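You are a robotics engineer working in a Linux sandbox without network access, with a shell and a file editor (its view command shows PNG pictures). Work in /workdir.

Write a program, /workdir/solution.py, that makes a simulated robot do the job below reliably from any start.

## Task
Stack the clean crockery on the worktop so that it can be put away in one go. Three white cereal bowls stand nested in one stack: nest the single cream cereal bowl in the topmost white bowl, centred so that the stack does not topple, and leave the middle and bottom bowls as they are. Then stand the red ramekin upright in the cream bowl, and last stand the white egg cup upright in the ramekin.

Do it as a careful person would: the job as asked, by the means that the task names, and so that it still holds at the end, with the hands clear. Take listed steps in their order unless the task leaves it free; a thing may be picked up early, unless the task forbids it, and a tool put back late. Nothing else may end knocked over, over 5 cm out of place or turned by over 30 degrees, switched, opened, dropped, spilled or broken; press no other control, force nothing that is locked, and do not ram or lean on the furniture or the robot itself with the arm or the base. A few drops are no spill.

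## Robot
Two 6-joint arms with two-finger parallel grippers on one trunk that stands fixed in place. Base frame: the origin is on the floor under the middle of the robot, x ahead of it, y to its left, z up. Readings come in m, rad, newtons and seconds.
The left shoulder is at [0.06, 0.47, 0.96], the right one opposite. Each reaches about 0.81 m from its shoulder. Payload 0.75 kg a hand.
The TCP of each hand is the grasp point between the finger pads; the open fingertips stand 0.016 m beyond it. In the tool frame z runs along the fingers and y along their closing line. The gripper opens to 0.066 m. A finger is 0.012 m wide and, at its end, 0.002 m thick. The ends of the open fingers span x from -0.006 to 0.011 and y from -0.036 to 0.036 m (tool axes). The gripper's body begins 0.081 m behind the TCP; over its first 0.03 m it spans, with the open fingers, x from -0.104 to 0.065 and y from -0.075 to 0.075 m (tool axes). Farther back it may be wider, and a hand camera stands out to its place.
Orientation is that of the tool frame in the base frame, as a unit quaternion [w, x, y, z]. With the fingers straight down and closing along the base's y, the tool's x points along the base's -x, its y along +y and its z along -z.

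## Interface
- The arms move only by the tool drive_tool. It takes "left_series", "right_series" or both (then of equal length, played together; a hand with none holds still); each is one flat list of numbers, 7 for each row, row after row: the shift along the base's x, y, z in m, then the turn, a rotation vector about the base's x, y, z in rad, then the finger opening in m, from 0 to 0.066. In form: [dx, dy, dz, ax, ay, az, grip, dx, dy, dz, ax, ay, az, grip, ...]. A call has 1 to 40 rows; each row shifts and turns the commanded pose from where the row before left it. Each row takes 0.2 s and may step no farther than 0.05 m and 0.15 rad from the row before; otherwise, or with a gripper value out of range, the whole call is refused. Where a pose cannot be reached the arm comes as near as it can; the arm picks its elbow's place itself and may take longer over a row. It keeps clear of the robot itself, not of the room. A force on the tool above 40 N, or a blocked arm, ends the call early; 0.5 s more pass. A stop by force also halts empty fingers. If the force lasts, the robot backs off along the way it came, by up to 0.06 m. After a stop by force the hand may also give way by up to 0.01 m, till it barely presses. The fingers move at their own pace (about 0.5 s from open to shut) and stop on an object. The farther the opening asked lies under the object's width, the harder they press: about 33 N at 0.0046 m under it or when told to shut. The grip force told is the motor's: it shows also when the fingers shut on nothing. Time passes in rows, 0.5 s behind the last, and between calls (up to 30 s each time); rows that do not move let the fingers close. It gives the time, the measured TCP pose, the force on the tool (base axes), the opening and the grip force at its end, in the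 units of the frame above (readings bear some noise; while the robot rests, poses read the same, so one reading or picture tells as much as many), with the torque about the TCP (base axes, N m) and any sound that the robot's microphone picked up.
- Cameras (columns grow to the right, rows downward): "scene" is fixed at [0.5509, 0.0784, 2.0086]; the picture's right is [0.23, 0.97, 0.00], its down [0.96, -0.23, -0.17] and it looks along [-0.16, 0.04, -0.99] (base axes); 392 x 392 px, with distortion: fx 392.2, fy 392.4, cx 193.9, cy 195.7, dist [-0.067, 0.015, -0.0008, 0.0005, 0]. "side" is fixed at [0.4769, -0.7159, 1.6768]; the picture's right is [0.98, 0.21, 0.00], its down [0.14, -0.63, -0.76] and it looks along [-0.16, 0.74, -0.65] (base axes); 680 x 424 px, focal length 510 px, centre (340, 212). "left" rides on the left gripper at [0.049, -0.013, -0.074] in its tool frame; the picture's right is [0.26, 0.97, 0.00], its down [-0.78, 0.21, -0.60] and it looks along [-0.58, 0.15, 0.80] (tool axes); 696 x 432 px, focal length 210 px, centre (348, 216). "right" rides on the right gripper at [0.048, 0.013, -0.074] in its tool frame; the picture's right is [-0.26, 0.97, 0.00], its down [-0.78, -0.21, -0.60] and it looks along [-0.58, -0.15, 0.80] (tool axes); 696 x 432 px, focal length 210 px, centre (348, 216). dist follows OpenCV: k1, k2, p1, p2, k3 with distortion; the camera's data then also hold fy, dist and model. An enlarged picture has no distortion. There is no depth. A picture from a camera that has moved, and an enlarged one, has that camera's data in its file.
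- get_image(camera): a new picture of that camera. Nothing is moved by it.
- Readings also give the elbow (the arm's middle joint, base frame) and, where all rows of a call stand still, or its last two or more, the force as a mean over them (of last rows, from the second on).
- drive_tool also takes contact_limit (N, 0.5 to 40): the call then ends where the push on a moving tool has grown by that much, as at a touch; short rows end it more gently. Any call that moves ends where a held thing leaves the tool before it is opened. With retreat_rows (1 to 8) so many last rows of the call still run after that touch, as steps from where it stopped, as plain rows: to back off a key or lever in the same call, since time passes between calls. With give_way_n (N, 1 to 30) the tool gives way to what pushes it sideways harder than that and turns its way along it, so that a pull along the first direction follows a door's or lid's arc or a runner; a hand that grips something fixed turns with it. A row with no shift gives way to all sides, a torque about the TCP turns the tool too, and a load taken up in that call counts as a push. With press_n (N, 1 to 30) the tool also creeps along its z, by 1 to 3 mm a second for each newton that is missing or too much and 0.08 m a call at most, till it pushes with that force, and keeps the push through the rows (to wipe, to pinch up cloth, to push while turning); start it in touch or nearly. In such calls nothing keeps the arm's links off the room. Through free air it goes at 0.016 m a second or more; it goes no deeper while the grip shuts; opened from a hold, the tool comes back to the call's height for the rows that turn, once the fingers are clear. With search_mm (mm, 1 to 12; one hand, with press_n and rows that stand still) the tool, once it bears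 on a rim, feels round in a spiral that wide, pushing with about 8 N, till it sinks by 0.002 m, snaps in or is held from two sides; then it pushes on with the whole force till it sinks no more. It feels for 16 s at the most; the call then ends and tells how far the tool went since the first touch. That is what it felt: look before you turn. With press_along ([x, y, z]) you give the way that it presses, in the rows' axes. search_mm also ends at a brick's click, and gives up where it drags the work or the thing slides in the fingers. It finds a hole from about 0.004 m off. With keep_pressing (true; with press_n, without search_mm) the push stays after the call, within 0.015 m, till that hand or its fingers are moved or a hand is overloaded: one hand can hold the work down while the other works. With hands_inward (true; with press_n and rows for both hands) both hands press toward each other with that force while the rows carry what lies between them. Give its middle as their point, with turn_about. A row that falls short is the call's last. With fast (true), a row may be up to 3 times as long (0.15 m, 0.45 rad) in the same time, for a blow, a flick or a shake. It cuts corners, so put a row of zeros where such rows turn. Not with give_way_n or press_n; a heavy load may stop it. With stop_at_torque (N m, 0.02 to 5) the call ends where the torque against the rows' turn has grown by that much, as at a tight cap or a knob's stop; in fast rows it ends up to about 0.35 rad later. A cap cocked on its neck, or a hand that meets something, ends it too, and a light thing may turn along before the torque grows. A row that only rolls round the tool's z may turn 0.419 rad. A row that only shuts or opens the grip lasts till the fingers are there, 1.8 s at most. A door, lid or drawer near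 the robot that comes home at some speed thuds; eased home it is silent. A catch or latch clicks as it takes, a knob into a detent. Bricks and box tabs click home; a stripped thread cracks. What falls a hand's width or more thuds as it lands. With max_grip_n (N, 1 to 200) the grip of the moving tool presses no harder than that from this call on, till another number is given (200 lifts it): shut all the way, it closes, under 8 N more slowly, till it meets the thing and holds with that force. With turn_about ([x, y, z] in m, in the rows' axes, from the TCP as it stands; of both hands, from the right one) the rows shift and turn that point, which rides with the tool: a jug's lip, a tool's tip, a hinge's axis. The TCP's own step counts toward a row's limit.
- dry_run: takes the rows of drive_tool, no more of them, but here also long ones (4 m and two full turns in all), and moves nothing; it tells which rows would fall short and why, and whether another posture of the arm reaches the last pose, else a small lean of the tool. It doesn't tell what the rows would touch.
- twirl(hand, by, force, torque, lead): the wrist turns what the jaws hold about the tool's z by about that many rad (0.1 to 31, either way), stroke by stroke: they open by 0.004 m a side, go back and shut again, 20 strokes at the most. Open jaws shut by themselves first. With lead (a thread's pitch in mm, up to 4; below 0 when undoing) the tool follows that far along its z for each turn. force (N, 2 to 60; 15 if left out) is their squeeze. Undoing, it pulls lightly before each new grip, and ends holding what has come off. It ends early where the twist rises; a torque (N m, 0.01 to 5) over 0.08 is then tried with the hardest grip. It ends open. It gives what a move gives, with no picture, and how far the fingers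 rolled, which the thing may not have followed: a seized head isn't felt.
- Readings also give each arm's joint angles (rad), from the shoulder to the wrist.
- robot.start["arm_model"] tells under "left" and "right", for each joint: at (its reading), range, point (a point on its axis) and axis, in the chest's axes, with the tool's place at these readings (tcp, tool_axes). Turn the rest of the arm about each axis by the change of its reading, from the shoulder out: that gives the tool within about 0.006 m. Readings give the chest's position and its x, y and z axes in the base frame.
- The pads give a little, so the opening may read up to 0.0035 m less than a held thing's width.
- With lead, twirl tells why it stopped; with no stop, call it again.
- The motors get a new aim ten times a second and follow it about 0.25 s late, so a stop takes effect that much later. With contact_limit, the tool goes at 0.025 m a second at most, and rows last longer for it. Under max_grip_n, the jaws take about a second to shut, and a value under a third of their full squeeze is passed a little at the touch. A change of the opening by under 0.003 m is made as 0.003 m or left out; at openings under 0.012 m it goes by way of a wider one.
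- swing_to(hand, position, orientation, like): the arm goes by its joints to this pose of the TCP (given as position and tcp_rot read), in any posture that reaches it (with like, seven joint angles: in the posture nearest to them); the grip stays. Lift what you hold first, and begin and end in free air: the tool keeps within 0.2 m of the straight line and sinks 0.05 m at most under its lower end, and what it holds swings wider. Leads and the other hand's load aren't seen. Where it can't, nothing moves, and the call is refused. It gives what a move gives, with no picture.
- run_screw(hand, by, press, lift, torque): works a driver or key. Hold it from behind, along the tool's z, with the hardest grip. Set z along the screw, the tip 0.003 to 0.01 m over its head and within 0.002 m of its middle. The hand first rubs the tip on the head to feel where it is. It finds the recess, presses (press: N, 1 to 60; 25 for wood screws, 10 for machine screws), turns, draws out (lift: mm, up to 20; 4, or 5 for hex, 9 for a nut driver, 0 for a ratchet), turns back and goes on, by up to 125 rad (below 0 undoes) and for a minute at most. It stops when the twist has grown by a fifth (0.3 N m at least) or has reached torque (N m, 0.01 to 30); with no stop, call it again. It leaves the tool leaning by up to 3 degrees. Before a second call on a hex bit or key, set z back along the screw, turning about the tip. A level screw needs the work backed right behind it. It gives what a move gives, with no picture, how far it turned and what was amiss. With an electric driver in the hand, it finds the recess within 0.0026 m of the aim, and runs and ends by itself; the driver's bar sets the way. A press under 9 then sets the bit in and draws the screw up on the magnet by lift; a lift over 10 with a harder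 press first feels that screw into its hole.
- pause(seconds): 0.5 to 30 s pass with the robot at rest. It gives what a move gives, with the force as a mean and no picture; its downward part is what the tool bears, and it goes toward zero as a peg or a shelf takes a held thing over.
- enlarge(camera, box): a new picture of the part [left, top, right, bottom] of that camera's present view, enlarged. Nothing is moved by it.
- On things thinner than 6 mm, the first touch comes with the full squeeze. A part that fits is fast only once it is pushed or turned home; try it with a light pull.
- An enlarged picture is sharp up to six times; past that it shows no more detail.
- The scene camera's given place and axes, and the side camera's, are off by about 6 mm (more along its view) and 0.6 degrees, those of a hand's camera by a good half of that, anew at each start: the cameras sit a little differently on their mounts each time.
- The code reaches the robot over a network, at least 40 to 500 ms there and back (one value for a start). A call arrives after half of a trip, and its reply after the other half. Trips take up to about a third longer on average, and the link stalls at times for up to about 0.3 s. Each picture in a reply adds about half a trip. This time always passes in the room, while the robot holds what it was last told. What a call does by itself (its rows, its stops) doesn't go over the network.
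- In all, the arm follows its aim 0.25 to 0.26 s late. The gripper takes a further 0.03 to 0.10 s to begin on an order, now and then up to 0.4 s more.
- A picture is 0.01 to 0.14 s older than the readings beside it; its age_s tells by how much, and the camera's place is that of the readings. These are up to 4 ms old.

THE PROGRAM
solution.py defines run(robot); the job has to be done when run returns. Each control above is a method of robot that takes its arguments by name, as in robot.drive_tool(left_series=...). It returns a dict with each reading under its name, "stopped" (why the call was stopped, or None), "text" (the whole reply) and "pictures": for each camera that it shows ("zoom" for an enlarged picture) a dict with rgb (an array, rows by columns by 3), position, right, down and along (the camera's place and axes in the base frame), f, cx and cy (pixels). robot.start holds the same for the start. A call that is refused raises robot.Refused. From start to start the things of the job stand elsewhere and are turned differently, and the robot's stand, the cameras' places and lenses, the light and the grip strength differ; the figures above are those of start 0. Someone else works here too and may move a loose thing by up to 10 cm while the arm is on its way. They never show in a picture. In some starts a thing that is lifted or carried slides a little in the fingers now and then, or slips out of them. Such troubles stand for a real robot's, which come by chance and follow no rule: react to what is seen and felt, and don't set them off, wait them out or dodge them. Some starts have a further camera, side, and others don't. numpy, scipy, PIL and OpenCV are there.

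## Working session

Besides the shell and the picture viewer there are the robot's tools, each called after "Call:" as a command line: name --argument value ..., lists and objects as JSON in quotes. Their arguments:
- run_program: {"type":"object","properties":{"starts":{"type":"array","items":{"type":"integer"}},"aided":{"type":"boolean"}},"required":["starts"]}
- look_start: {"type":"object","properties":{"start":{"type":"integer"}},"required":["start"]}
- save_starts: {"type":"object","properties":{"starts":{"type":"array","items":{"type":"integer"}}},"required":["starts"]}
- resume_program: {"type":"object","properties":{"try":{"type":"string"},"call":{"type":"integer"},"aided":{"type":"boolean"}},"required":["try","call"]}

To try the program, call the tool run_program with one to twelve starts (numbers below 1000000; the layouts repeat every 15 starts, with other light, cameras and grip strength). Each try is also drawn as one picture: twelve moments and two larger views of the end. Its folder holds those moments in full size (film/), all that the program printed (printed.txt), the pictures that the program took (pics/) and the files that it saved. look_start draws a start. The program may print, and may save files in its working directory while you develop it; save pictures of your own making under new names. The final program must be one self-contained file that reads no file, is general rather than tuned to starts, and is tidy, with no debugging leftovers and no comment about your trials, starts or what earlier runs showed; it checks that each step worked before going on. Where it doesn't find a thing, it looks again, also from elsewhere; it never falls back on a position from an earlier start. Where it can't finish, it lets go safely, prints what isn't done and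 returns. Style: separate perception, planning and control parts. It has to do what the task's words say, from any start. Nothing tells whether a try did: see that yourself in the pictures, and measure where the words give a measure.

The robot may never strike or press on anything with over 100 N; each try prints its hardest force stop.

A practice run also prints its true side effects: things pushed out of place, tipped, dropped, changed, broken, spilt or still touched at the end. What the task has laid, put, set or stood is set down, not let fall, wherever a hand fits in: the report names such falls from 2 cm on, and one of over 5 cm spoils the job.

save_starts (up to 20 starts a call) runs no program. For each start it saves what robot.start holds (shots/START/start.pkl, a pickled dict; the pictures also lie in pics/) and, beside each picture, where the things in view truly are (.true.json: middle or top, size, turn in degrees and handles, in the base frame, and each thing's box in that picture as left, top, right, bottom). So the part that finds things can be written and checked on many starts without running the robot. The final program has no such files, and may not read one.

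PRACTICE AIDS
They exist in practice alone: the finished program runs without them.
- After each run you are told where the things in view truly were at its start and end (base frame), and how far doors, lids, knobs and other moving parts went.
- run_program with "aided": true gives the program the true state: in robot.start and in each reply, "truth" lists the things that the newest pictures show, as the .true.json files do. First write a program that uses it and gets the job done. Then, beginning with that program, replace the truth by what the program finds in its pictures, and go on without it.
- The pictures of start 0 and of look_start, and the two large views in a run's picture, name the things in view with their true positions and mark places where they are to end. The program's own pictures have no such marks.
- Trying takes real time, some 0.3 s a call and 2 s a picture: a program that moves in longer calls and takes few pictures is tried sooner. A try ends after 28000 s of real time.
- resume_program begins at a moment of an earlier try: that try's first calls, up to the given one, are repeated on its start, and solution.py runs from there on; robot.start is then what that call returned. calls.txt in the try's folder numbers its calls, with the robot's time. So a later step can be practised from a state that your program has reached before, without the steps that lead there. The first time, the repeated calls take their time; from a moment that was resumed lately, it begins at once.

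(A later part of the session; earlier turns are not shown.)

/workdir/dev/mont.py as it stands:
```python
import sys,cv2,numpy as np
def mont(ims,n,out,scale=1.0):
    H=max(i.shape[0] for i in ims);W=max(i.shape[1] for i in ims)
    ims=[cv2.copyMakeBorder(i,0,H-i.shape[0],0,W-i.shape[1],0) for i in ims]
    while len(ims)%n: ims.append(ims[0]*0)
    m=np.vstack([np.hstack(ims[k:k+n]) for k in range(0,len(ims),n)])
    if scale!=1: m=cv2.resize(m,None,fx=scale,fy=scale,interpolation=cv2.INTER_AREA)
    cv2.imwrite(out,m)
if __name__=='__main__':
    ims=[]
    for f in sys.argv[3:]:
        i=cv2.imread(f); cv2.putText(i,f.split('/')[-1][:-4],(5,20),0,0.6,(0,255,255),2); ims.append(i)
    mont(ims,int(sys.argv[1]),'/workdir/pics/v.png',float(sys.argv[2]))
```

Call:
run_program --starts '[1200,1201,1202,1203,1204,1205,1206,1207,1208,1209,1210,1211]'

```text
start 1200: the program ran to its end; ended at 293 s after 146 calls; force stops 0; side effects: none; picture: runs/027_start1200/film.png
truly, at the start (base frame, m): cereal bowl middle [0.433, 0.213, 0.944], turned -107.0 degrees; cereal bowl top [0.39, 0.02, 0.967], turned -90.0 degrees; ramekin middle [0.35, -0.132, 0.933], turned -156.0 degrees; bowl top [0.433, 0.213, 0.918], turned -107.0 degrees; egg cup middle [0.585, -0.216, 0.941], turned 155.0 degrees; ramekin top [0.35, -0.132, 0.918], turned -156.0 degrees; right hotplate lid middle [0.567, 0.575, 0.904], turned to -0.0 degrees (shut 0.0, open 88.0)
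truly, at the end (base frame, m): cereal bowl middle [0.391, 0.02, 1.018], turned -128.0 degrees; cereal bowl top [0.39, 0.02, 0.967], turned -90.0 degrees; ramekin middle [0.391, 0.02, 1.022], turned -140.0 degrees; bowl top [0.391, 0.02, 0.992], turned -128.0 degrees; egg cup middle [0.388, 0.021, 1.038], turned 176.0 degrees; ramekin top [0.391, 0.02, 1.007], turned -140.0 degrees; right hotplate lid middle [0.567, 0.575, 0.904], turned to -0.0 degrees (shut 0.0, open 88.0)
truly, parts that move: right hotplate lid turns from 0 (shut) to 88 (open) degrees: -0 at the start, -0 to -0 on the way, -0 at the end; right unit top drawer slides from 0 (shut) to 420 (open) mm: 0 at the start, 0 to 0 on the way, 0 at the end; right unit middle drawer slides from 0 (shut) to 420 (open) mm: 0 at the start, 0 to 0 on the way, 0 at the end; salt mill head turns from 0 (shut) to 360 (open) degrees: 0 at the start, 0 to 0 on the way, 0 at the end
Setback: the cream bowl is not where it was
Setback: left arm: stopped in row 7 (left hand): the held thing left the tool; the commanded pose is now the measured one
Setback: right arm: stopped in row 8 (right hand): the held thing left the tool; the commanded pose is now the measured one
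Done: all is stacked.

start 1201: the program ran to its end; ended at 561 s after 204 calls; force stops 0; side effects: none; picture: runs/027_start1201/film.png
truly, at the start (base frame, m): cereal bowl middle [0.456, 0.029, 0.944], turned -73.0 degrees; cereal bowl top [0.39, -0.164, 0.967], turned -90.0 degrees; ramekin middle [0.335, -0.385, 0.933], turned 156.0 degrees; bowl top [0.456, 0.029, 0.918], turned -73.0 degrees; egg cup middle [0.528, -0.273, 0.941], turned -173.0 degrees; ramekin top [0.335, -0.385, 0.918], turned 156.0 degrees; cereal bowl middle [0.39, -0.164, 0.993], turned -90.0 degrees; cereal bowl middle [0.39, -0.164, 0.969], turned -90.0 degrees; cereal bowl middle [0.39, -0.164, 0.944], turned -90.0 degrees; right hotplate lid middle [0.567, 0.525, 0.904], turned to -0.0 degrees (shut 0.0, open 88.0)
truly, at the end (base frame, m): cereal bowl middle [0.389, -0.167, 1.018], turned -58.0 degrees; cereal bowl top [0.39, -0.166, 0.967], turned -90.0 degrees; ramekin middle [0.389, -0.167, 1.022], turned 170.0 degrees; bowl top [0.389, -0.167, 0.992], turned -58.0 degrees; egg cup middle [0.386, -0.168, 1.038], turned -153.0 degrees; ramekin top [0.389, -0.167, 1.007], turned 170.0 degrees; right hotplate lid middle [0.567, 0.525, 0.904], turned to -0.0 degrees (shut 0.0, open 88.0); cereal bowl middle [0.39, -0.166, 0.993], turned -90.0 degrees; cereal bowl middle [0.39, -0.166, 0.969], turned -90.0 degrees
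truly, parts that move: right hotplate lid turns from 0 (shut) to 88 (open) degrees: -0 at the start, -0 to -0 on the way, -0 at the end; right unit top drawer slides from 0 (shut) to 420 (open) mm: 0 at the start, 0 to 0 on the way, 0 at the end; salt mill head turns from 0 (shut) to 360 (open) degrees: 0 at the start, 0 to 0 on the way, 0 at the end
Setback: the pile is not where it was
Setback: right arm: stopped in row 9 (right hand): the held thing left the tool; the commanded pose is now the measured one
Setback: the cream bowl is not where it was
Setback: the cream bowl is not where it was
Setback: the cream bowl is not where it was
Setback: the cream bowl is not where it was
Setback: the cream bowl is not where it was
Setback: the cream bowl is not where it was
Done: all is stacked.

start 1202: the program ran to its end; ended at 190 s after 107 calls; force stops 0; side effects: none; picture: runs/027_start1202/film.png
truly, at the start (base frame, m): cereal bowl middle [0.469, 0.066, 0.944], turned -102.0 degrees; cereal bowl top [0.44, -0.19, 0.967], turned -90.0 degrees; ramekin middle [0.478, -0.34, 0.933], turned 101.0 degrees; bowl top [0.469, 0.066, 0.918], turned -102.0 degrees; egg cup middle [0.622, -0.258, 0.941], turned 96.0 degrees; ramekin top [0.478, -0.34, 0.918], turned 101.0 degrees; cereal bowl middle [0.44, -0.19, 0.993], turned -90.0 degrees; cereal bowl middle [0.44, -0.19, 0.969], turned -90.0 degrees; cereal bowl middle [0.44, -0.19, 0.944], turned -90.0 degrees; right hotplate lid middle [0.617, 0.575, 0.904], turned to -0.0 degrees (shut 0.0, open 88.0)
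truly, at the end (base frame, m): cereal bowl middle [0.441, -0.189, 1.018], turned -111.0 degrees; cereal bowl top [0.44, -0.19, 0.967], turned -90.0 degrees; ramekin middle [0.441, -0.189, 1.022], turned 39.0 degrees; bowl top [0.441, -0.189, 0.992], turned -111.0 degrees; egg cup middle [0.442, -0.185, 1.038], turned 106.0 degrees; ramekin top [0.442, -0.189, 1.007], turned 39.0 degrees; cereal bowl middle [0.44, -0.19, 0.993], turned -90.0 degrees; right hotplate lid middle [0.617, 0.575, 0.904], turned to -0.0 degrees (shut 0.0, open 88.0); cereal bowl middle [0.44, -0.19, 0.969], turned -90.0 degrees; cereal bowl middle [0.44, -0.19, 0.944], turned -90.0 degrees
truly, parts that move: right hotplate lid turns from 0 (shut) to 88 (open) degrees: -0 at the start, -0 to -0 on the way, -0 at the end; right unit top drawer slides from 0 (shut) to 420 (open) mm: 0 at the start, 0 to 0 on the way, 0 at the end; salt mill head turns from 0 (shut) to 360 (open) degrees: 0 at the start, 0 to 0 on the way, 0 at the end
Done: all is stacked.

start 1203: the program ran to its end; ended at 278 s after 117 calls; force stops 0; side effects: none; picture: runs/027_start1203/film.png
truly, at the start (base frame, m): cereal bowl middle [0.62, 0.135, 0.944], turned -157.0 degrees; cereal bowl top [0.551, -0.13, 0.967], turned -90.0 degrees; ramekin middle [0.411, -0.314, 0.933], turned -179.0 degrees; bowl top [0.62, 0.135, 0.918], turned -157.0 degrees; egg cup middle [0.646, -0.313, 0.941], turned -80.0 degrees; ramekin top [0.411, -0.314, 0.918], turned -179.0 degrees; right hotplate lid middle [0.667, 0.525, 0.904], turned to -0.0 degrees (shut 0.0, open 88.0)
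truly, at the end (base frame, m): cereal bowl middle [0.55, -0.13, 1.018], turned -159.0 degrees; cereal bowl top [0.551, -0.13, 0.967], turned -90.0 degrees; ramekin middle [0.55, -0.131, 1.022], turned -159.0 degrees; bowl top [0.55, -0.13, 0.992], turned -159.0 degrees; egg cup middle [0.55, -0.125, 1.038], turned -63.0 degrees; ramekin top [0.55, -0.131, 1.007], turned -159.0 degrees
truly, parts that move: right hotplate lid turns from 0 (shut) to 88 (open) degrees: -0 at the start, -0 to -0 on the way, -0 at the end; right unit top drawer slides from 0 (shut) to 420 (open) mm: 0 at the start, 0 to 0 on the way, 0 at the end; salt mill head turns from 0 (shut) to 360 (open) degrees: 0 at the start, 0 to 0 on the way, 0 at the end
Setback: left arm: stopped in row 12 (left hand): the held thing left the tool; the commanded pose is now the measured one
Setback: the egg cup is not where it was
Done: all is stacked.

start 1204: the program ran to its end; ended at 193 s after 98 calls; force stops 0; side effects: none; picture: runs/027_start1204/film.png
truly, at the start (base frame, m): cereal bowl middle [0.38, 0.169, 0.944], turned -85.0 degrees; cereal bowl top [0.349, -0.08, 0.967], turned -90.0 degrees; ramekin middle [0.319, -0.333, 0.933], turned 136.0 degrees; bowl top [0.38, 0.169, 0.918], turned -85.0 degrees; egg cup middle [0.517, -0.269, 0.941], turned 171.0 degrees; ramekin top [0.319, -0.333, 0.918], turned 136.0 degrees; cereal bowl middle [0.349, -0.08, 0.993], turned -90.0 degrees; cereal bowl middle [0.349, -0.08, 0.969], turned -90.0 degrees; cereal bowl middle [0.349, -0.08, 0.944], turned -90.0 degrees; right hotplate lid middle [0.567, 0.575, 0.904], turned to -0.0 degrees (shut 0.0, open 88.0)
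truly, at the end (base frame, m): cereal bowl middle [0.346, -0.079, 1.018], turned -166.0 degrees; cereal bowl top [0.349, -0.08, 0.967], turned -90.0 degrees; ramekin middle [0.346, -0.079, 1.022], turned -125.0 degrees; bowl top [0.346, -0.079, 0.992], turned -166.0 degrees; egg cup middle [0.344, -0.077, 1.038], turned -138.0 degrees; ramekin top [0.347, -0.079, 1.007], turned -125.0 degrees; right hotplate lid middle [0.567, 0.575, 0.904], turned to -0.0 degrees (shut 0.0, open 88.0)
truly, parts that move: right hotplate lid turns from 0 (shut) to 88 (open) degrees: -0 at the start, -0 to -0 on the way, -0 at the end; salt mill head turns from 0 (shut) to 360 (open) degrees: 0 at the start, 0 to 0 on the way, 0 at the end
Done: all is stacked.

start 1205: the program ran to its end; ended at 261 s after 123 calls; force stops 0; side effects: none; picture: runs/027_start1205/film.png
truly, at the start (base frame, m): cereal bowl middle [0.472, 0.166, 0.944], turned 4.0 degrees; cereal bowl top [0.423, -0.03, 0.967], turned -90.0 degrees; ramekin middle [0.349, -0.268, 0.933], turned 63.0 degrees; bowl top [0.472, 0.166, 0.918], turned 4.0 degrees; egg cup middle [0.606, -0.161, 0.941], turned 97.0 degrees; ramekin top [0.349, -0.268, 0.918], turned 63.0 degrees; right hotplate lid middle [0.567, 0.625, 0.904], turned to -0.0 degrees (shut 0.0, open 88.0)
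truly, at the end (base frame, m): cereal bowl middle [0.422, -0.029, 1.018], turned -27.0 degrees; cereal bowl top [0.423, -0.03, 0.967], turned -90.0 degrees; ramekin middle [0.422, -0.03, 1.022], turned 70.0 degrees; bowl top [0.422, -0.029, 0.992], turned -27.0 degrees; egg cup middle [0.425, -0.024, 1.038], turned 113.0 degrees; ramekin top [0.423, -0.03, 1.007], turned 70.0 degrees; right hotplate lid middle [0.567, 0.625, 0.904], turned to -0.0 degrees (shut 0.0, open 88.0)
truly, parts that move: right hotplate lid turns from 0 (shut) to 88 (open) degrees: -0 at the start, -0 to -0 on the way, -0 at the end; salt mill head turns from 0 (shut) to 360 (open) degrees: 0 at the start, 0 to 0 on the way, 0 at the end
Setback: the cream bowl has slid down the fingers
Done: all is stacked.

start 1206: the program ran to its end; ended at 225 s after 117 calls; force stops 0; side effects: none; picture: runs/027_start1206/film.png
truly, at the start (base frame, m): cereal bowl middle [0.498, -0.007, 0.944], turned 139.0 degrees; cereal bowl top [0.44, -0.212, 0.967], turned -90.0 degrees; ramekin middle [0.379, -0.402, 0.933], turned 175.0 degrees; bowl top [0.498, -0.007, 0.918], turned 139.0 degrees; egg cup middle [0.487, -0.392, 0.941], turned -129.0 degrees; ramekin top [0.379, -0.402, 0.918], turned 175.0 degrees; cereal bowl middle [0.44, -0.212, 0.993], turned -90.0 degrees; cereal bowl middle [0.44, -0.212, 0.969], turned -90.0 degrees; cereal bowl middle [0.44, -0.212, 0.944], turned -90.0 degrees; right hotplate lid middle [0.617, 0.575, 0.904], turned to -0.0 degrees (shut 0.0, open 88.0)
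truly, at the end (base frame, m): cereal bowl middle [0.44, -0.212, 1.018], turned 129.0 degrees; cereal bowl top [0.44, -0.212, 0.967], turned -90.0 degrees; ramekin middle [0.439, -0.212, 1.022], turned 157.0 degrees; bowl top [0.44, -0.212, 0.992], turned 129.0 degrees; egg cup middle [0.439, -0.21, 1.038], turned -97.0 degrees; ramekin top [0.439, -0.212, 1.007], turned 157.0 degrees; cereal bowl middle [0.44, -0.212, 0.993], turned -90.0 degrees; cereal bowl middle [0.44, -0.212, 0.969], turned -90.0 degrees; right hotplate lid middle [0.617, 0.575, 0.904], turned to -0.0 degrees (shut 0.0, open 88.0); cereal bowl middle [0.44, -0.212, 0.944], turned -90.0 degrees
truly, parts that move: right hotplate lid turns from 0 (shut) to 88 (open) degrees: -0 at the start, -0 to -0 on the way, -0 at the end; right unit top drawer slides from 0 (shut) to 420 (open) mm: 0 at the start, 0 to 0 on the way, 0 at the end
Setback: the ramekin has slid down the fingers
Done: all is stacked.

start 1207: the program ran to its end; ended at 204 s after 97 calls; force stops 0; side effects: none; picture: runs/027_start1207/film.png
truly, at the start (base frame, m): cereal bowl middle [0.5, 0.261, 0.944], turned -108.0 degrees; cereal bowl top [0.39, 0.027, 0.967], turned -90.0 degrees; ramekin middle [0.333, -0.202, 0.933], turned 47.0 degrees; bowl top [0.5, 0.261, 0.918], turned -108.0 degrees; egg cup middle [0.512, -0.034, 0.941], turned 66.0 degrees; ramekin top [0.333, -0.202, 0.918], turned 47.0 degrees; right hotplate lid middle [0.567, 0.625, 0.904], turned to -0.0 degrees (shut 0.0, open 88.0)
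truly, at the end (base frame, m): cereal bowl middle [0.388, 0.028, 1.018], turned -138.0 degrees; cereal bowl top [0.39, 0.027, 0.967], turned -90.0 degrees; ramekin middle [0.389, 0.029, 1.022], turned 77.0 degrees; bowl top [0.388, 0.028, 0.992], turned -138.0 degrees; egg cup middle [0.389, 0.029, 1.038], turned 74.0 degrees; ramekin top [0.389, 0.029, 1.007], turned 77.0 degrees; right hotplate lid middle [0.567, 0.625, 0.904], turned to -0.0 degrees (shut 0.0, open 88.0)
truly, parts that move: right hotplate lid turns from 0 (shut) to 88 (open) degrees: -0 at the start, -0 to -0 on the way, -0 at the end; salt mill head turns from 0 (shut) to 360 (open) degrees: 0 at the start, 0 to 0 on the way, 0 at the end
Done: all is stacked.

start 1208: the program ran to its end; ended at 191 s after 100 calls; force stops 0; side effects: none; picture: runs/027_start1208/film.png
truly, at the start (base frame, m): cereal bowl middle [0.523, 0.262, 0.944], turned 25.0 degrees; cereal bowl top [0.35, 0.07, 0.967], turned -90.0 degrees; ramekin middle [0.323, -0.197, 0.933], turned -52.0 degrees; bowl top [0.523, 0.262, 0.918], turned 25.0 degrees; egg cup middle [0.442, -0.067, 0.941], turned -172.0 degrees; ramekin top [0.323, -0.197, 0.918], turned -52.0 degrees; cereal bowl middle [0.35, 0.07, 0.993], turned -90.0 degrees; cereal bowl middle [0.35, 0.07, 0.969], turned -90.0 degrees; right hotplate lid middle [0.567, 0.725, 0.904], turned to -0.0 degrees (shut 0.0, open 88.0)
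truly, at the end (base frame, m): cereal bowl middle [0.35, 0.07, 1.018], turned -5.0 degrees; cereal bowl top [0.35, 0.07, 0.967], turned -90.0 degrees; ramekin middle [0.35, 0.07, 1.022], turned -34.0 degrees; bowl top [0.35, 0.07, 0.992], turned -5.0 degrees; egg cup middle [0.35, 0.069, 1.038], turned -154.0 degrees; ramekin top [0.35, 0.07, 1.007], turned -34.0 degrees; right hotplate lid middle [0.567, 0.725, 0.904], turned to -0.0 degrees (shut 0.0, open 88.0)
truly, parts that move: right hotplate lid turns from 0 (shut) to 88 (open) degrees: -0 at the start, -0 to -0 on the way, -0 at the end; right unit top drawer slides from 0 (shut) to 420 (open) mm: 0 at the start, 0 to 0 on the way, 0 at the end; salt mill head turns from 0 (shut) to 360 (open) degrees: 0 at the start, 0 to 0 on the way, 0 at the end
Done: all is stacked.

start 1209: the program ran to its end; ended at 214 s after 105 calls; force stops 0; side effects: none; picture: runs/027_start1209/film.png
truly, at the start (base frame, m): cereal bowl middle [0.412, 0.048, 0.944], turned 115.0 degrees; cereal bowl top [0.39, -0.26, 0.967], turned -90.0 degrees; ramekin middle [0.328, -0.416, 0.933], turned -83.0 degrees; bowl top [0.412, 0.048, 0.918], turned 115.0 degrees; egg cup middle [0.55, -0.329, 0.941], turned 154.0 degrees; ramekin top [0.328, -0.416, 0.918], turned -83.0 degrees; cereal bowl middle [0.39, -0.26, 0.993], turned -90.0 degrees; cereal bowl middle [0.39, -0.26, 0.969], turned -90.0 degrees; cereal bowl middle [0.39, -0.26, 0.944], turned -90.0 degrees; right hotplate lid middle [0.567, 0.525, 0.904], turned to -0.0 degrees (shut 0.0, open 88.0)
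truly, at the end (base frame, m): cereal bowl middle [0.392, -0.261, 1.018], turned 107.0 degrees; cereal bowl top [0.39, -0.26, 0.967], turned -90.0 degrees; ramekin middle [0.392, -0.261, 1.022], turned -75.0 degrees; bowl top [0.392, -0.261, 0.992], turned 107.0 degrees; egg cup middle [0.393, -0.262, 1.038], turned 164.0 degrees; ramekin top [0.392, -0.261, 1.007], turned -75.0 degrees; cereal bowl middle [0.39, -0.26, 0.993], turned -90.0 degrees; cereal bowl middle [0.39, -0.26, 0.969], turned -90.0 degrees; cereal bowl middle [0.39, -0.26, 0.944], turned -90.0 degrees; right hotplate lid middle [0.567, 0.525, 0.904], turned to -0.0 degrees (shut 0.0, open 88.0)
truly, parts that move: right hotplate lid turns from 0 (shut) to 88 (open) degrees: -0 at the start, -0 to -0 on the way, -0 at the end; right unit top drawer slides from 0 (shut) to 420 (open) mm: 0 at the start, 0 to 0 on the way, 0 at the end; salt mill head turns from 0 (shut) to 360 (open) degrees: 0 at the start, 0 to 0 on the way, 0 at the end
Setback: the cream bowl is not where it was
Done: all is stacked.

start 1210: the program ran to its end; ended at 224 s after 98 calls; force stops 0; side effects: none; picture: runs/027_start1210/film.png
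truly, at the start (base frame, m): cereal bowl middle [0.432, 0.129, 0.944], turned -49.0 degrees; cereal bowl top [0.394, -0.13, 0.967], turned -90.0 degrees; ramekin middle [0.383, -0.344, 0.933], turned 125.0 degrees; bowl top [0.432, 0.129, 0.918], turned -49.0 degrees; egg cup middle [0.557, -0.39, 0.941], turned -103.0 degrees; ramekin top [0.383, -0.344, 0.918], turned 125.0 degrees; cereal bowl middle [0.394, -0.13, 0.993], turned -90.0 degrees; cereal bowl middle [0.394, -0.13, 0.969], turned -90.0 degrees; cereal bowl middle [0.394, -0.13, 0.944], turned -90.0 degrees; right hotplate lid middle [0.617, 0.525, 0.904], turned to -0.0 degrees (shut 0.0, open 88.0)
truly, at the end (base frame, m): cereal bowl middle [0.393, -0.129, 1.018], turned -129.0 degrees; cereal bowl top [0.394, -0.13, 0.967], turned -90.0 degrees; ramekin middle [0.394, -0.129, 1.022], turned 162.0 degrees; bowl top [0.393, -0.129, 0.992], turned -129.0 degrees; egg cup middle [0.394, -0.129, 1.038], turned -62.0 degrees; ramekin top [0.394, -0.128, 1.007], turned 162.0 degrees; right hotplate lid middle [0.617, 0.525, 0.904], turned to -0.0 degrees (shut 0.0, open 88.0)
truly, parts that move: right hotplate lid turns from 0 (shut) to 88 (open) degrees: -0 at the start, -0 to -0 on the way, -0 at the end; right unit top drawer slides from 0 (shut) to 420 (open) mm: 0 at the start, 0 to 0 on the way, 0 at the end; salt mill head turns from 0 (shut) to 360 (open) degrees: 0 at the start, 0 to 0 on the way, 0 at the end
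Setback: the egg cup is not where it was
Done: all is stacked.

start 1211: the program ran to its end; ended at 189 s after 96 calls; force stops 0; side effects: none; picture: runs/027_start1211/film.png
truly, at the start (base frame, m): cereal bowl middle [0.594, 0.227, 0.944], turned -173.0 degrees; cereal bowl top [0.529, -0.03, 0.967], turned -90.0 degrees; ramekin middle [0.427, -0.175, 0.933], turned -169.0 degrees; bowl top [0.594, 0.227, 0.918], turned -173.0 degrees; egg cup middle [0.559, -0.254, 0.941], turned -90.0 degrees; ramekin top [0.427, -0.175, 0.918], turned -169.0 degrees; right hotplate lid middle [0.617, 0.625, 0.904], turned to -0.0 degrees (shut 0.0, open 88.0)
truly, at the end (base frame, m): cereal bowl middle [0.53, -0.029, 1.018], turned 165.0 degrees; cereal bowl top [0.529, -0.03, 0.967], turned -90.0 degrees; ramekin middle [0.53, -0.03, 1.022], turned -162.0 degrees; bowl top [0.53, -0.029, 0.992], turned 165.0 degrees; egg cup middle [0.527, -0.025, 1.038], turned -72.0 degrees; ramekin top [0.53, -0.03, 1.007], turned -162.0 degrees; right hotplate lid middle [0.617, 0.625, 0.904], turned to -0.0 degrees (shut 0.0, open 88.0)
truly, parts that move: right hotplate lid turns from 0 (shut) to 88 (open) degrees: -0 at the start, -0 to -0 on the way, -0 at the end; salt mill head turns from 0 (shut) to 360 (open) degrees: 0 at the start, 0 to 0 on the way, 0 at the end; right unit top drawer slides from 0 (shut) to 420 (open) mm: 0 at the start, 0 to 0 on the way, 0 at the end
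Done: all is stacked.
```

View /workdir/runs/027_start1201/film.png

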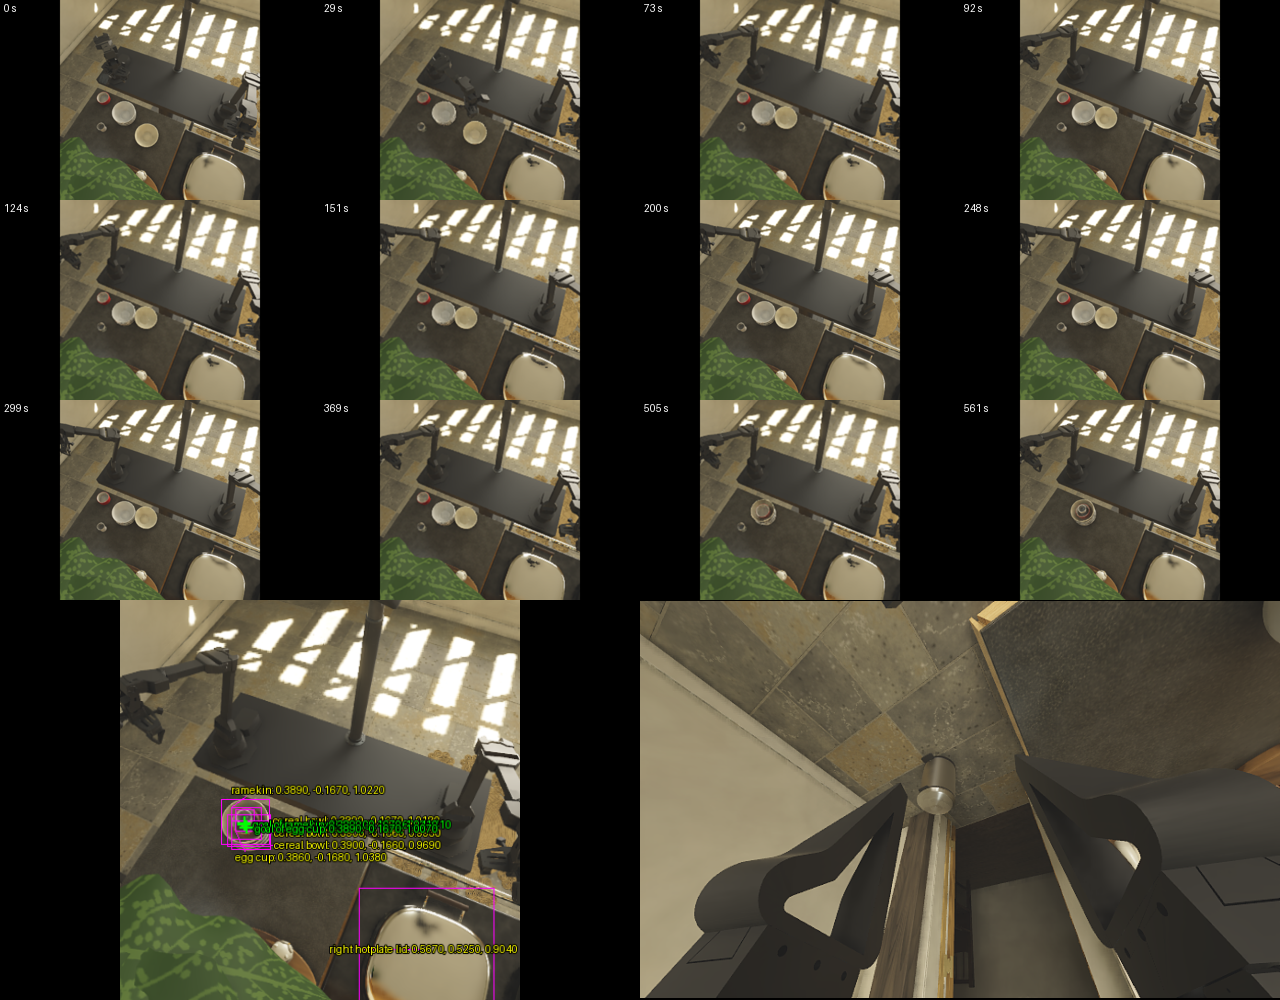

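```bash
cd /workdir; cp solution.py dev/final_027.py; ls runs/027_start1201/pics | grep png | sed 's/.png//' | tr '\n' ' '; head -c 600 runs/027_start1201/pics/0*_right.json | head -30
```

```text
000_left 000_right 000_scene 000_side 004_scene 009_right 012_right 015_right 018_right 020_right 023_right 025_right 028_right 029_right 038_scene 042_right 045_scene 049_scene 050_side 054_left 061_right 064_scene 068_scene 069_side 073_left 078_right 081_scene 084_scene 085_side 088_left 093_right 096_scene 099_scene 100_side 103_left 109_right 112_scene 115_scene 116_side 119_left 123_right 125_scene 128_scene 129_side 132_left 136_right 138_right 141_right 144_right 147_right 149_right 151_right 153_right 155_right 158_right 160_right 162_right 165_right 167_right 169_scene 171_right 176_right 179_right 182_right 184_right 186_right 189_right 191_right 193_right 195_right 197_right 200_right 202_right 205_scene 207_right 210_right 212_right 214_right 216_right 218_right 222_right 224_right 226_right 228_right 230_right 233_right 235_right ==> runs/027_start1201/pics/000_right.json <==
{"position": [0.2287, -0.2076, 1.2895], "right": [0.2538, 0.9672, -0.0078], "down": [0.7801, -0.1999, 0.5929], "along": [0.5718, -0.1566, -0.8053], "f": 210.1, "cx": 348.0, "cy": 216.0, "age_s": 0.02}
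==> runs/027_start1201/pics/009_right.json <==
{"position": [0.3491, -0.0481, 1.1179], "right": [-0.9734, 0.0876, -0.2117], "down": [-0.1087, 0.637, 0.7632], "along": [0.2017, 0.7659, -0.6104], "f": 210.1, "cx": 348.0, "cy": 216.0, "age_s": 0.04}
==> runs/027_start1201/pics/012_right.json <==
{"position": [0.3595, -0.0478, 1.1337], "right": [-0.8369, -0.4375, -0.3289], "down": [-0.547, 0.6457, 0.5328], "along": [-0.0207, 0.6259, -0.7797], "f": 210.1, "cx": 348.0, "cy": 216.0, "age_s": 0.04}
==> runs/027_start1201/pics/015_right.json <==
{"position": [0.3626, -0.0398, 1.0899], "right": [-0.8587, -0.4458, -0.2525], "down": [-0.5099, 0.6953, 0.5066], "along": [-0.0504, 0.5638, -0.8244], "f": 210.1, "cx": 348.0, "cy": 216.0, "age_s": 0.034}
==> runs/027_start1201/pics/018_right.json <==
{"position": [0.3709, -0.0346, 1.0527], "right": [-0.857, -0.4499, -0.2513], "down": [-0.5125, 0.6934, 0.5066], "along": [-0.0536, 0.5629, -0.8247], "f": 210.1, "cx": 348.0, "cy": 216.0, "age_s": 0.016}
==> runs/027_start1201/pics/020_right.json <==
{"position": [0.3721, -0.0346, 1.0519], "right": [-0.858, -0.4414, -0.2626], "down": [-0.512, 0.694, 0.5061], "along": [-0.0411, 0.5688, -0.8215], "f": 210.1, "cx": 348.0, "cy": 216.0, "age_s": 0.018}
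==> runs/027_start1201/pics/023_right.json <==
{"position": [0.371, -0.0372, 1.082], "right": [-0.8558, -0.449, -0.2568], "down": [-0.5144, 0.6874, 0.5127], "along": [-0.0537, 0.571, -0.8192], "f": 210.1, "cx": 348.0, "cy": 216.0, "age_s": 0.037}
==> runs/027_start1201/pics/025_right.json <==
{"position": [0.3871, -0.0598, 1.083], "right": [-0.5425, -0.7795, -0.3133], "down": [-0.7813, 0.3311, 0.5291], "along": [-0.3087, 0.5317, -0.7887], "f": 210.1, "cx": 348.0, "cy": 216.0, "age_s": 0.03}
==> runs/027_start1201/pics/028_right.json <==
{"position": [0.3362, -0.2523, 1.2111], "right": [-0.6677, -0.663, -0.3387], "down": [-0.7149, 0.4437, 0.5405], "along": [-0.2081, 0.6029, -0.7702], "f": 210.1, "cx": 348.0, "cy": 216.0, "age_s": 0.017}
==> runs/027_start1201/pics/029_right.json <==
{"position": [0.3358, -0.2527, 1.2109], "right": [-0.6677, -0.663, -0.3386], "down": [-0.7149, 0.4439, 0.5403], "along": [-0.2079, 0.6028, -0.7704], "f": 210.1, "cx": 348.0, "cy": 216.0, "age_s": 0.022}
==> runs/027_start1201/pics/042_right.json <==
{"position": [0.2375, -0.0766, 1.1335], "right": [-0.9705, -0.1223, -0.2076], "down": [-0.2289, 0.7375, 0.6355], "along": [0.0754, 0.6643, -0.7437], "f": 210.1, "cx": 348.0, "cy": 216.0, "age_s": 0.018}
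==> runs/027_start1201/pics/061_right.json <==
{"position": [0.2906, -0.0679, 1.1655], "right": [-0.637, -0.7686, -0.0585], "down": [-0.7373, 0.5855, 0.337], "along": [-0.2248, 0.2578, -0.9397], "f": 210.1, "cx": 348.0, "cy": 216.0, "age_s": 0.043}
==> runs/027_start1201/pics/078_right.json <==
{"position": [0.307, -0.066, 1.1673], "right": [-0.5609, -0.8279, -0.0075], "down": [-0.7728, 0.5202, 0.3636], "along": [-0.2971, 0.2097, -0.9315], "f": 210.1, "cx": 348.0, "cy": 216.0, "age_s": 0.033}
==> runs/027_start1201/pics/093_right.json <==
{"position": [0.2817, -0.0712, 1.1584], "right": [-0.7721, -0.6318, -0.0686], "down": [-0.5902, 0.6728, 0.4462], "along": [-0.2358, 0.3849, -0.8923], "f": 210.1, "cx": 348.0, "cy": 216.0, "age_s": 0.03}
```

```bash
cd /workdir; P=runs/027_start1201/pics; python3 dev/mont.py 3 0.8 $P/028_right.png $P/029_right.png $P/042_right.png $P/054_left.png $P/061_right.png $P/078_right.png $P/093_right.png $P/132_left.png $P/136_right.png
```

```text
(no output)
```

View /workdir/pics/v.png

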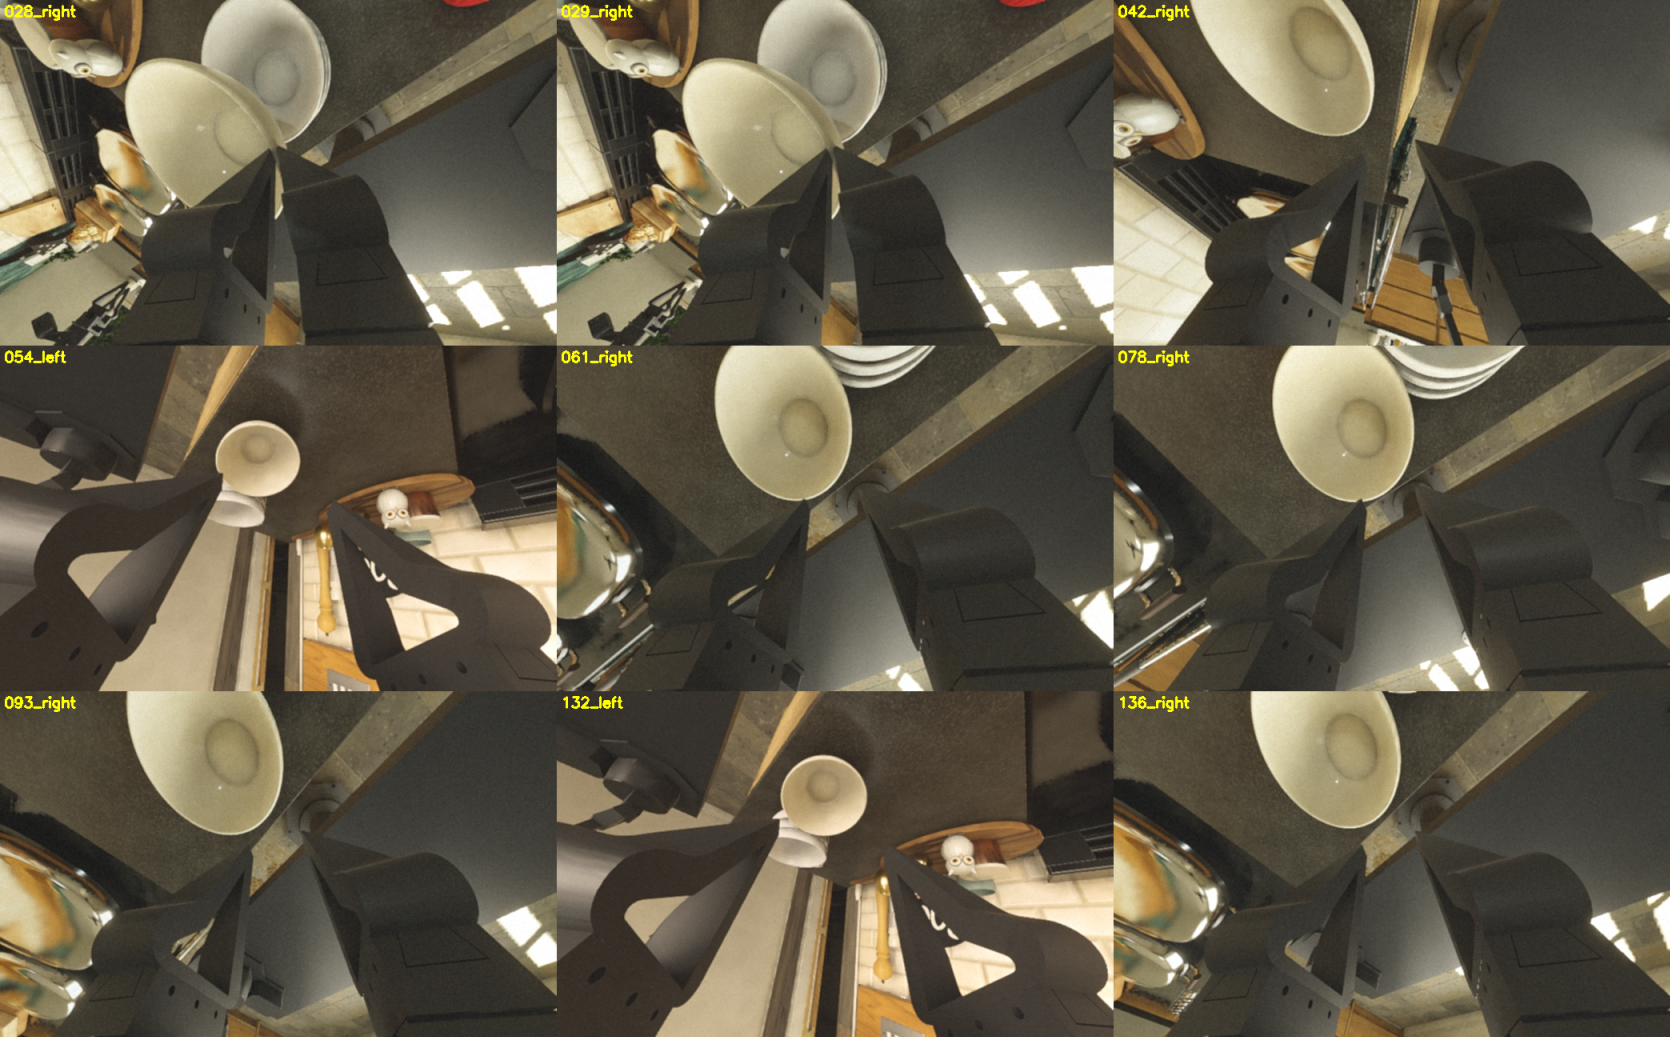

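```bash
cd /workdir; cmp solution.py dev/final_027.py && echo same; wc -l src/*.py; cat mk.sh; ls runs | tail -15
```

```text
same
   93 src/a_head.py
  207 src/b_models.py
  384 src/c_vision.py
  322 src/d_survey.py
  369 src/e_plan.py
  188 src/f_arm.py
  267 src/g_job.py
 1830 total
#!/bin/sh
cd /workdir
if [ "$1" = final ]; then cat src/*.py > solution.py; else cat src/*.py dev/suffix.py $1 > solution.py; fi
python3 -c "import solution"
026_start155
026_start160
026_start164
027_start1200
027_start1201
027_start1202
027_start1203
027_start1204
027_start1205
027_start1206
027_start1207
027_start1208
027_start1209
027_start1210
027_start1211
```

```bash
cd /workdir; cat src/g_job.py
```

```text
# ---------------------------------------------------------------- control: the job

class Lost(Setback):
    """A thing can't be found."""
    weight = 4


class Job:
    PATIENCE = 16
    CROSSING_LEVEL = 1.13
    LOOKOUTS = [(0.55, -0.3), (0.55, 0.0), (0.55, 0.25), (0.35, 0.2), (0.35, -0.1), (0.35, -0.4),
                (0.68, -0.35), (0.68, -0.1)]

    def __init__(self, robot):
        self.robot, self.world, self.regrasped = robot, World(), []
        self.arms = [Arm(robot, side) for side in ("left", "right")]

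    def do(self):
        """Adds one thing after another to the pile. After a setback it clears the hands and looks afresh."""
        spent = sum(self.attempt(arm.calibrate) for arm in self.arms)
        while self.world.pile != ORDER and spent < self.PATIENCE:
            spent += self.attempt(self.advance) or 1
        clear = any(self.attempt(self.clear_hands) == 0 for _ in range(3))
        undone = [f"the {name} is not on the pile" for name in ORDER[len(self.world.pile):]]
        undone += [] if clear else ["the hands are not clear"]
        print("Not done: " + "; ".join(undone) + "." if undone else "Done: all is stacked.")

    def attempt(self, step):
        """Runs a step. Returns the weight of its setback, or 0."""
        try:
            step()
        except (Setback, self.robot.Refused) as setback:
            print("Setback:", setback)
            return getattr(setback, "weight", 1)
        return 0

    def advance(self):
        world, name = self.world, ORDER[len(self.world.pile)]
        self.clear_hands()
        self.take_stock(name)
        if not world.is_seated(name):
            if world.things[name].tilt > TOPPLED:
                plan = plan_righting(self.arms, name, world.things, world.spots)
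            else:
                plan = plan_step(self.arms, name, world.things, world.seat(), world.spots)
            if plan.arm is None:
                raise Lost(f"no hand can take the {name} where it is")
            arm = plan.arm
            self.rest([other for other in self.arms if other is not arm])
            self.pick(self.approach(plan, name), name)
            if on_worktop(plan.seat):
                return self.set_aside(arm, [plan.seat])
            self.carry_low(arm)
            self.set_on_pile(arm)
            self.check_placing(arm, name)
        world.pile.append(name)

    def rest(self, arms, bearing=0.3):
        for arm in arms:
            goal = arm.as_true(arm.kinematics.rest_pose(bearing))
            if np.linalg.norm(goal.p - arm.pose.p) > 0.02:
                arm.travel(goal, self.world.things, self.CROSSING_LEVEL)

    def clear_hands(self):
        """Stands what a hand still holds on the worktop, or notes where it was lost. Takes the arms out of the way."""
        for arm in self.arms:
            if arm.has_hold():
                self.world.measure_grip(arm, arm.look(), LOOSE)
                self.set_aside(arm, self.world.spots + self.world.spot_under(arm.held, arm.pose @ arm.grip))
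            elif arm.held:
                self.world.things[arm.held] = arm.pose @ arm.grip
                self.world.forget(arm.held)
            if arm.way_out is not None:
                arm.let_go()
        self.rest(self.arms)

    # ------------------------------------------------------------ looking

    def fixed_view(self, camera):
        return View(self.robot.get_image(camera=camera)["pictures"][camera])

    def hand_view(self, arm, pose):
        """A picture from a hand brought to a pose, with the camera's place corrected by the pile if that shows."""
        self.rest([other for other in self.arms if other is not arm])
        arm.opening = OPEN
        arm.travel(pose, self.world.things, self.CROSSING_LEVEL)
        view = arm.look()
        located = STACK in self.world.things and self.world.locate(arm, view, self.world.pile[-2:], 0.04)
        view.pose = arm.pose @ arm.mount
        return view, located

    def take_stock(self, name):
        """Looks where the loose things and the pile are."""
        world, overview = self.world, self.fixed_view("scene")
        world.forget(name)
        missing = world.survey(overview, [n for n in ORDER if n not in world.pile or n not in world.things])
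        if STACK not in missing:
            world.track_pile(overview)
        if name in missing:
            self.search(name, missing)
        world.spots = free_spots(overview, name, world.things, world.area) + world.spot_under(name, world.things[name])

    def search(self, name, missing):
        """Looks again for a thing: with the arms farther out of the way, in the pile, and with the hands' cameras,
        first where it was last."""
        world, last = self.world, self.world.last_pose(name)
        self.rest(self.arms, 0.9)
        for camera in sorted({"scene", "side"} & set(self.robot.start["pictures"])):
            missing = world.survey(self.fixed_view(camera), missing)
            if name not in missing:
                return
        if world.may_be_in_pile(name) and self.look_into_pile(name):
            return
        for place in ([last.p[:2]] if last else []) + self.LOOKOUTS:
            focus = np.r_[place, WORKTOP]
            look = plan_look(self.arms, focus, 0.38, SLANTS)
            if look:
                missing = world.survey(self.hand_view(*look)[0], missing, focus)
            if name not in missing:
                return
        raise Lost(f"the {name} can't be found")

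    def look_into_pile(self, name):
        world = self.world
        for look in filter(None, (plan_look(self.arms, world.seat().p, 0.26, [slant]) for slant in (0.55, -0.55))):
            world.things[name] = world.seat()
            view, located = self.hand_view(*look)
            if located and world.measure(look[0], view, name, 0.02) and world.is_on_pile(name):
                return True
            del world.things[name]
        return False

    # ------------------------------------------------------------ taking

    def sight(self, arm, name, span):
        """Corrects the hand's pose by a look at the thing that it is about to take."""
        if not self.world.locate(arm, arm.look(), [name], span):
            self.world.refuted[name].append(self.world.things[name].p)
            raise Setback(f"the {name} is not where it was")

    def approach(self, plan, name):
        """Brings the hand over a thing, and settles on the grasp once the hand's camera has seen it."""
        arm, things = plan.arm, self.world.things
        for _ in range(3):
            arm.opening = plan.grasp.opening
            arm.travel(plan.grasp.at(things[name], HOVER), things, self.CROSSING_LEVEL)
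            self.sight(arm, name, 0.045)
            opening, plan = plan.grasp.opening, plan_transfer([arm], name, things, plan.seat)
            if plan.arm is None:
                raise Setback(f"the {arm.side} hand can't take the {name}")
            error = change_between(plan.grasp.at(things[name], HOVER), arm.pose, np.zeros(3))
            if np.linalg.norm(error[:3]) < 0.03 and np.linalg.norm(error[3:]) < 0.4 and plan.grasp.opening == opening:
                break
        return plan

    def pick(self, plan, name):
        """Closes in on a thing step by step, with a look after each, grips it and lifts it clear."""
        arm, grasp, things = plan.arm, plan.grasp, self.world.things
        arm.grasp, arm.way_out, arm.opening = grasp, grasp.tool.R.T @ grasp.way, grasp.opening
        arm.tried[name].append(grasp.at(things[name]))
        for distance, pace, tolerance in ((NEAR, arm.CAREFUL, 0.003), (0.0, arm.SLOW, 0.0025)):
            for _ in range(4):
                arm.move(grasp.at(things[name], distance), pace, 0.7 * tolerance)
                self.sight(arm, name, 0.015)
                miss = np.linalg.norm(grasp.at(things[name], distance).p - arm.pose.p)
                if miss < tolerance:
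                    break
            if miss > 2.5 * tolerance:
                raise Setback(f"the fingers don't get to the {name}")
        self.world.refuted[name].clear()
        arm.held, arm.grip = name, arm.pose.inverse() @ things[name]
        arm.set_fingers(0.0)
        self.check_hold(arm, LOOSE)
        arm.move(arm.pose.shifted(NEAR * (things[name].axis if things[name].tilt < TOPPLED else UP)), arm.SLOW, 0.01)
        arm.grip = grasp.loaded(arm.grip.inverse()).inverse()
        self.check_hold(arm, LOOSE)

    def check_hold(self, arm, play=FIRM):
        """Measures how the held thing sits. Returns the picture."""
        if not arm.has_hold():
            raise Setback(f"the {arm.held} is not in the hand")
        view = arm.look()
        if not self.world.measure_grip(arm, view, play):
            raise Setback(f"the {arm.held} doesn't sit in the hand as it should")
        return view

    # ------------------------------------------------------------ carrying and setting down

    def placing(self, arm, seats):
        place = plan_placing(arm, seats, self.world.others(arm.held))
        if place is None:
            raise Setback(f"the {arm.held} can't be set down as it is held")
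        return place

    def carry_low(self, arm):
        """Takes the held thing away from the worktop's edges. One that has slid far down is to be taken anew."""
        world, name = self.world, arm.held
        if world.is_on_pile(name):
            return
        spot = plan_low_carry(arm, self.placing(arm, [world.seat()]), world.others(name), world.area)
        if spot is not None:
            arm.travel(spot @ arm.grip.inverse(), world.things)
            self.check_hold(arm)
        safe_depth = min(0.016, grip_depth(name, arm.grasp.tool) - 0.005)
        if grip_depth(name, arm.grip.inverse()) < safe_depth and self.regrasped.count(name) < 2:
            self.regrasped.append(name)
            raise Setback(f"the {name} has slid down the fingers")

    def set_on_pile(self, arm):
        """Carries the held thing over the pile and sets it in."""
        world = self.world
        world.brought.add(arm.held)
        arm.travel(self.placing(arm, [world.seat()]).shifted(HOVER * UP) @ arm.grip.inverse(), world.things)
        if not world.locate(arm, self.check_hold(arm), world.pile[-2:], 0.04):
            raise Setback("the pile is not where it was")
        place = self.placing(arm, [world.seat()])
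        self.lower(arm, place)
        world.things[arm.held] = (arm.pose @ arm.grip).shifted(world.seat().p - place.p)
        arm.let_go()

    def lower(self, arm, place):
        """Lowers the held thing to its place in ever smaller steps, with a look at it and the pile after each.
        It goes on down only as far as it is centred, and ends there or where the pile bears it."""
        world, blocks = self.world, 0
        for _ in range(14):
            offset = (arm.pose @ arm.grip).p - place.p
            height, centred = offset[2], np.linalg.norm(offset[:2]) < 0.0025 + 0.12 * max(offset[2], 0)
            if (centred and height < 0.003) or blocks > (0 if height < 0.01 else 1):
                break
            lower = max(0.5 * height - 0.002 if centred else 0.85 * height, 0)
            try:
                arm.move(place.shifted(lower * UP) @ arm.grip.inverse(), arm.SLOW, np.inf)
            except Blocked:
                blocks += 1
            if not world.locate(arm, self.check_hold(arm), world.pile[-2:], 0.012) and lower > 0.03:
                raise Setback("the pile is not where it was")
        if np.linalg.norm((arm.pose @ arm.grip).p - place.p) > 0.012:
            raise Setback(f"the {arm.held} doesn't go down into the pile")

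    def set_aside(self, arm, spots):
        """Stands the held thing on the worktop."""
        name, place = arm.held, self.placing(arm, spots)
        arm.travel(place.shifted(0.03 * UP) @ arm.grip.inverse(), self.world.things)
        for height, tolerance in ((0.012, 0.003), (-0.004, np.inf)):
            self.world.measure_grip(arm, arm.look(), FIRM)
            with contextlib.suppress(Blocked):
                arm.move(place.shifted(height * UP) @ arm.grip.inverse(), arm.SLOW, tolerance)
        self.world.things[name] = place
        arm.let_go()
        if not self.world.locate(arm, arm.look(), [name], 0.02):
            arm.set_fingers(OPEN)
            raise Setback(f"the {name} doesn't stand where it was put")

    def check_placing(self, arm, name):
        """Looks, from two heights, whether the thing stands in the pile as it should."""
        world = self.world
        for lift in (0.0, HOVER - NEAR):
            if lift:
                arm.move(arm.pose.shifted(lift * UP), arm.CAREFUL, 0.01)
            view = arm.look()
            seen = world.locate(arm, view, world.pile[-2:], 0.012) and world.measure(arm, view, name, 0.012)
        if not (seen and world.is_seated(name)):
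            raise Setback(f"the {name} doesn't stand in the pile as it should")


def run(robot):
    Job(robot).do()
```

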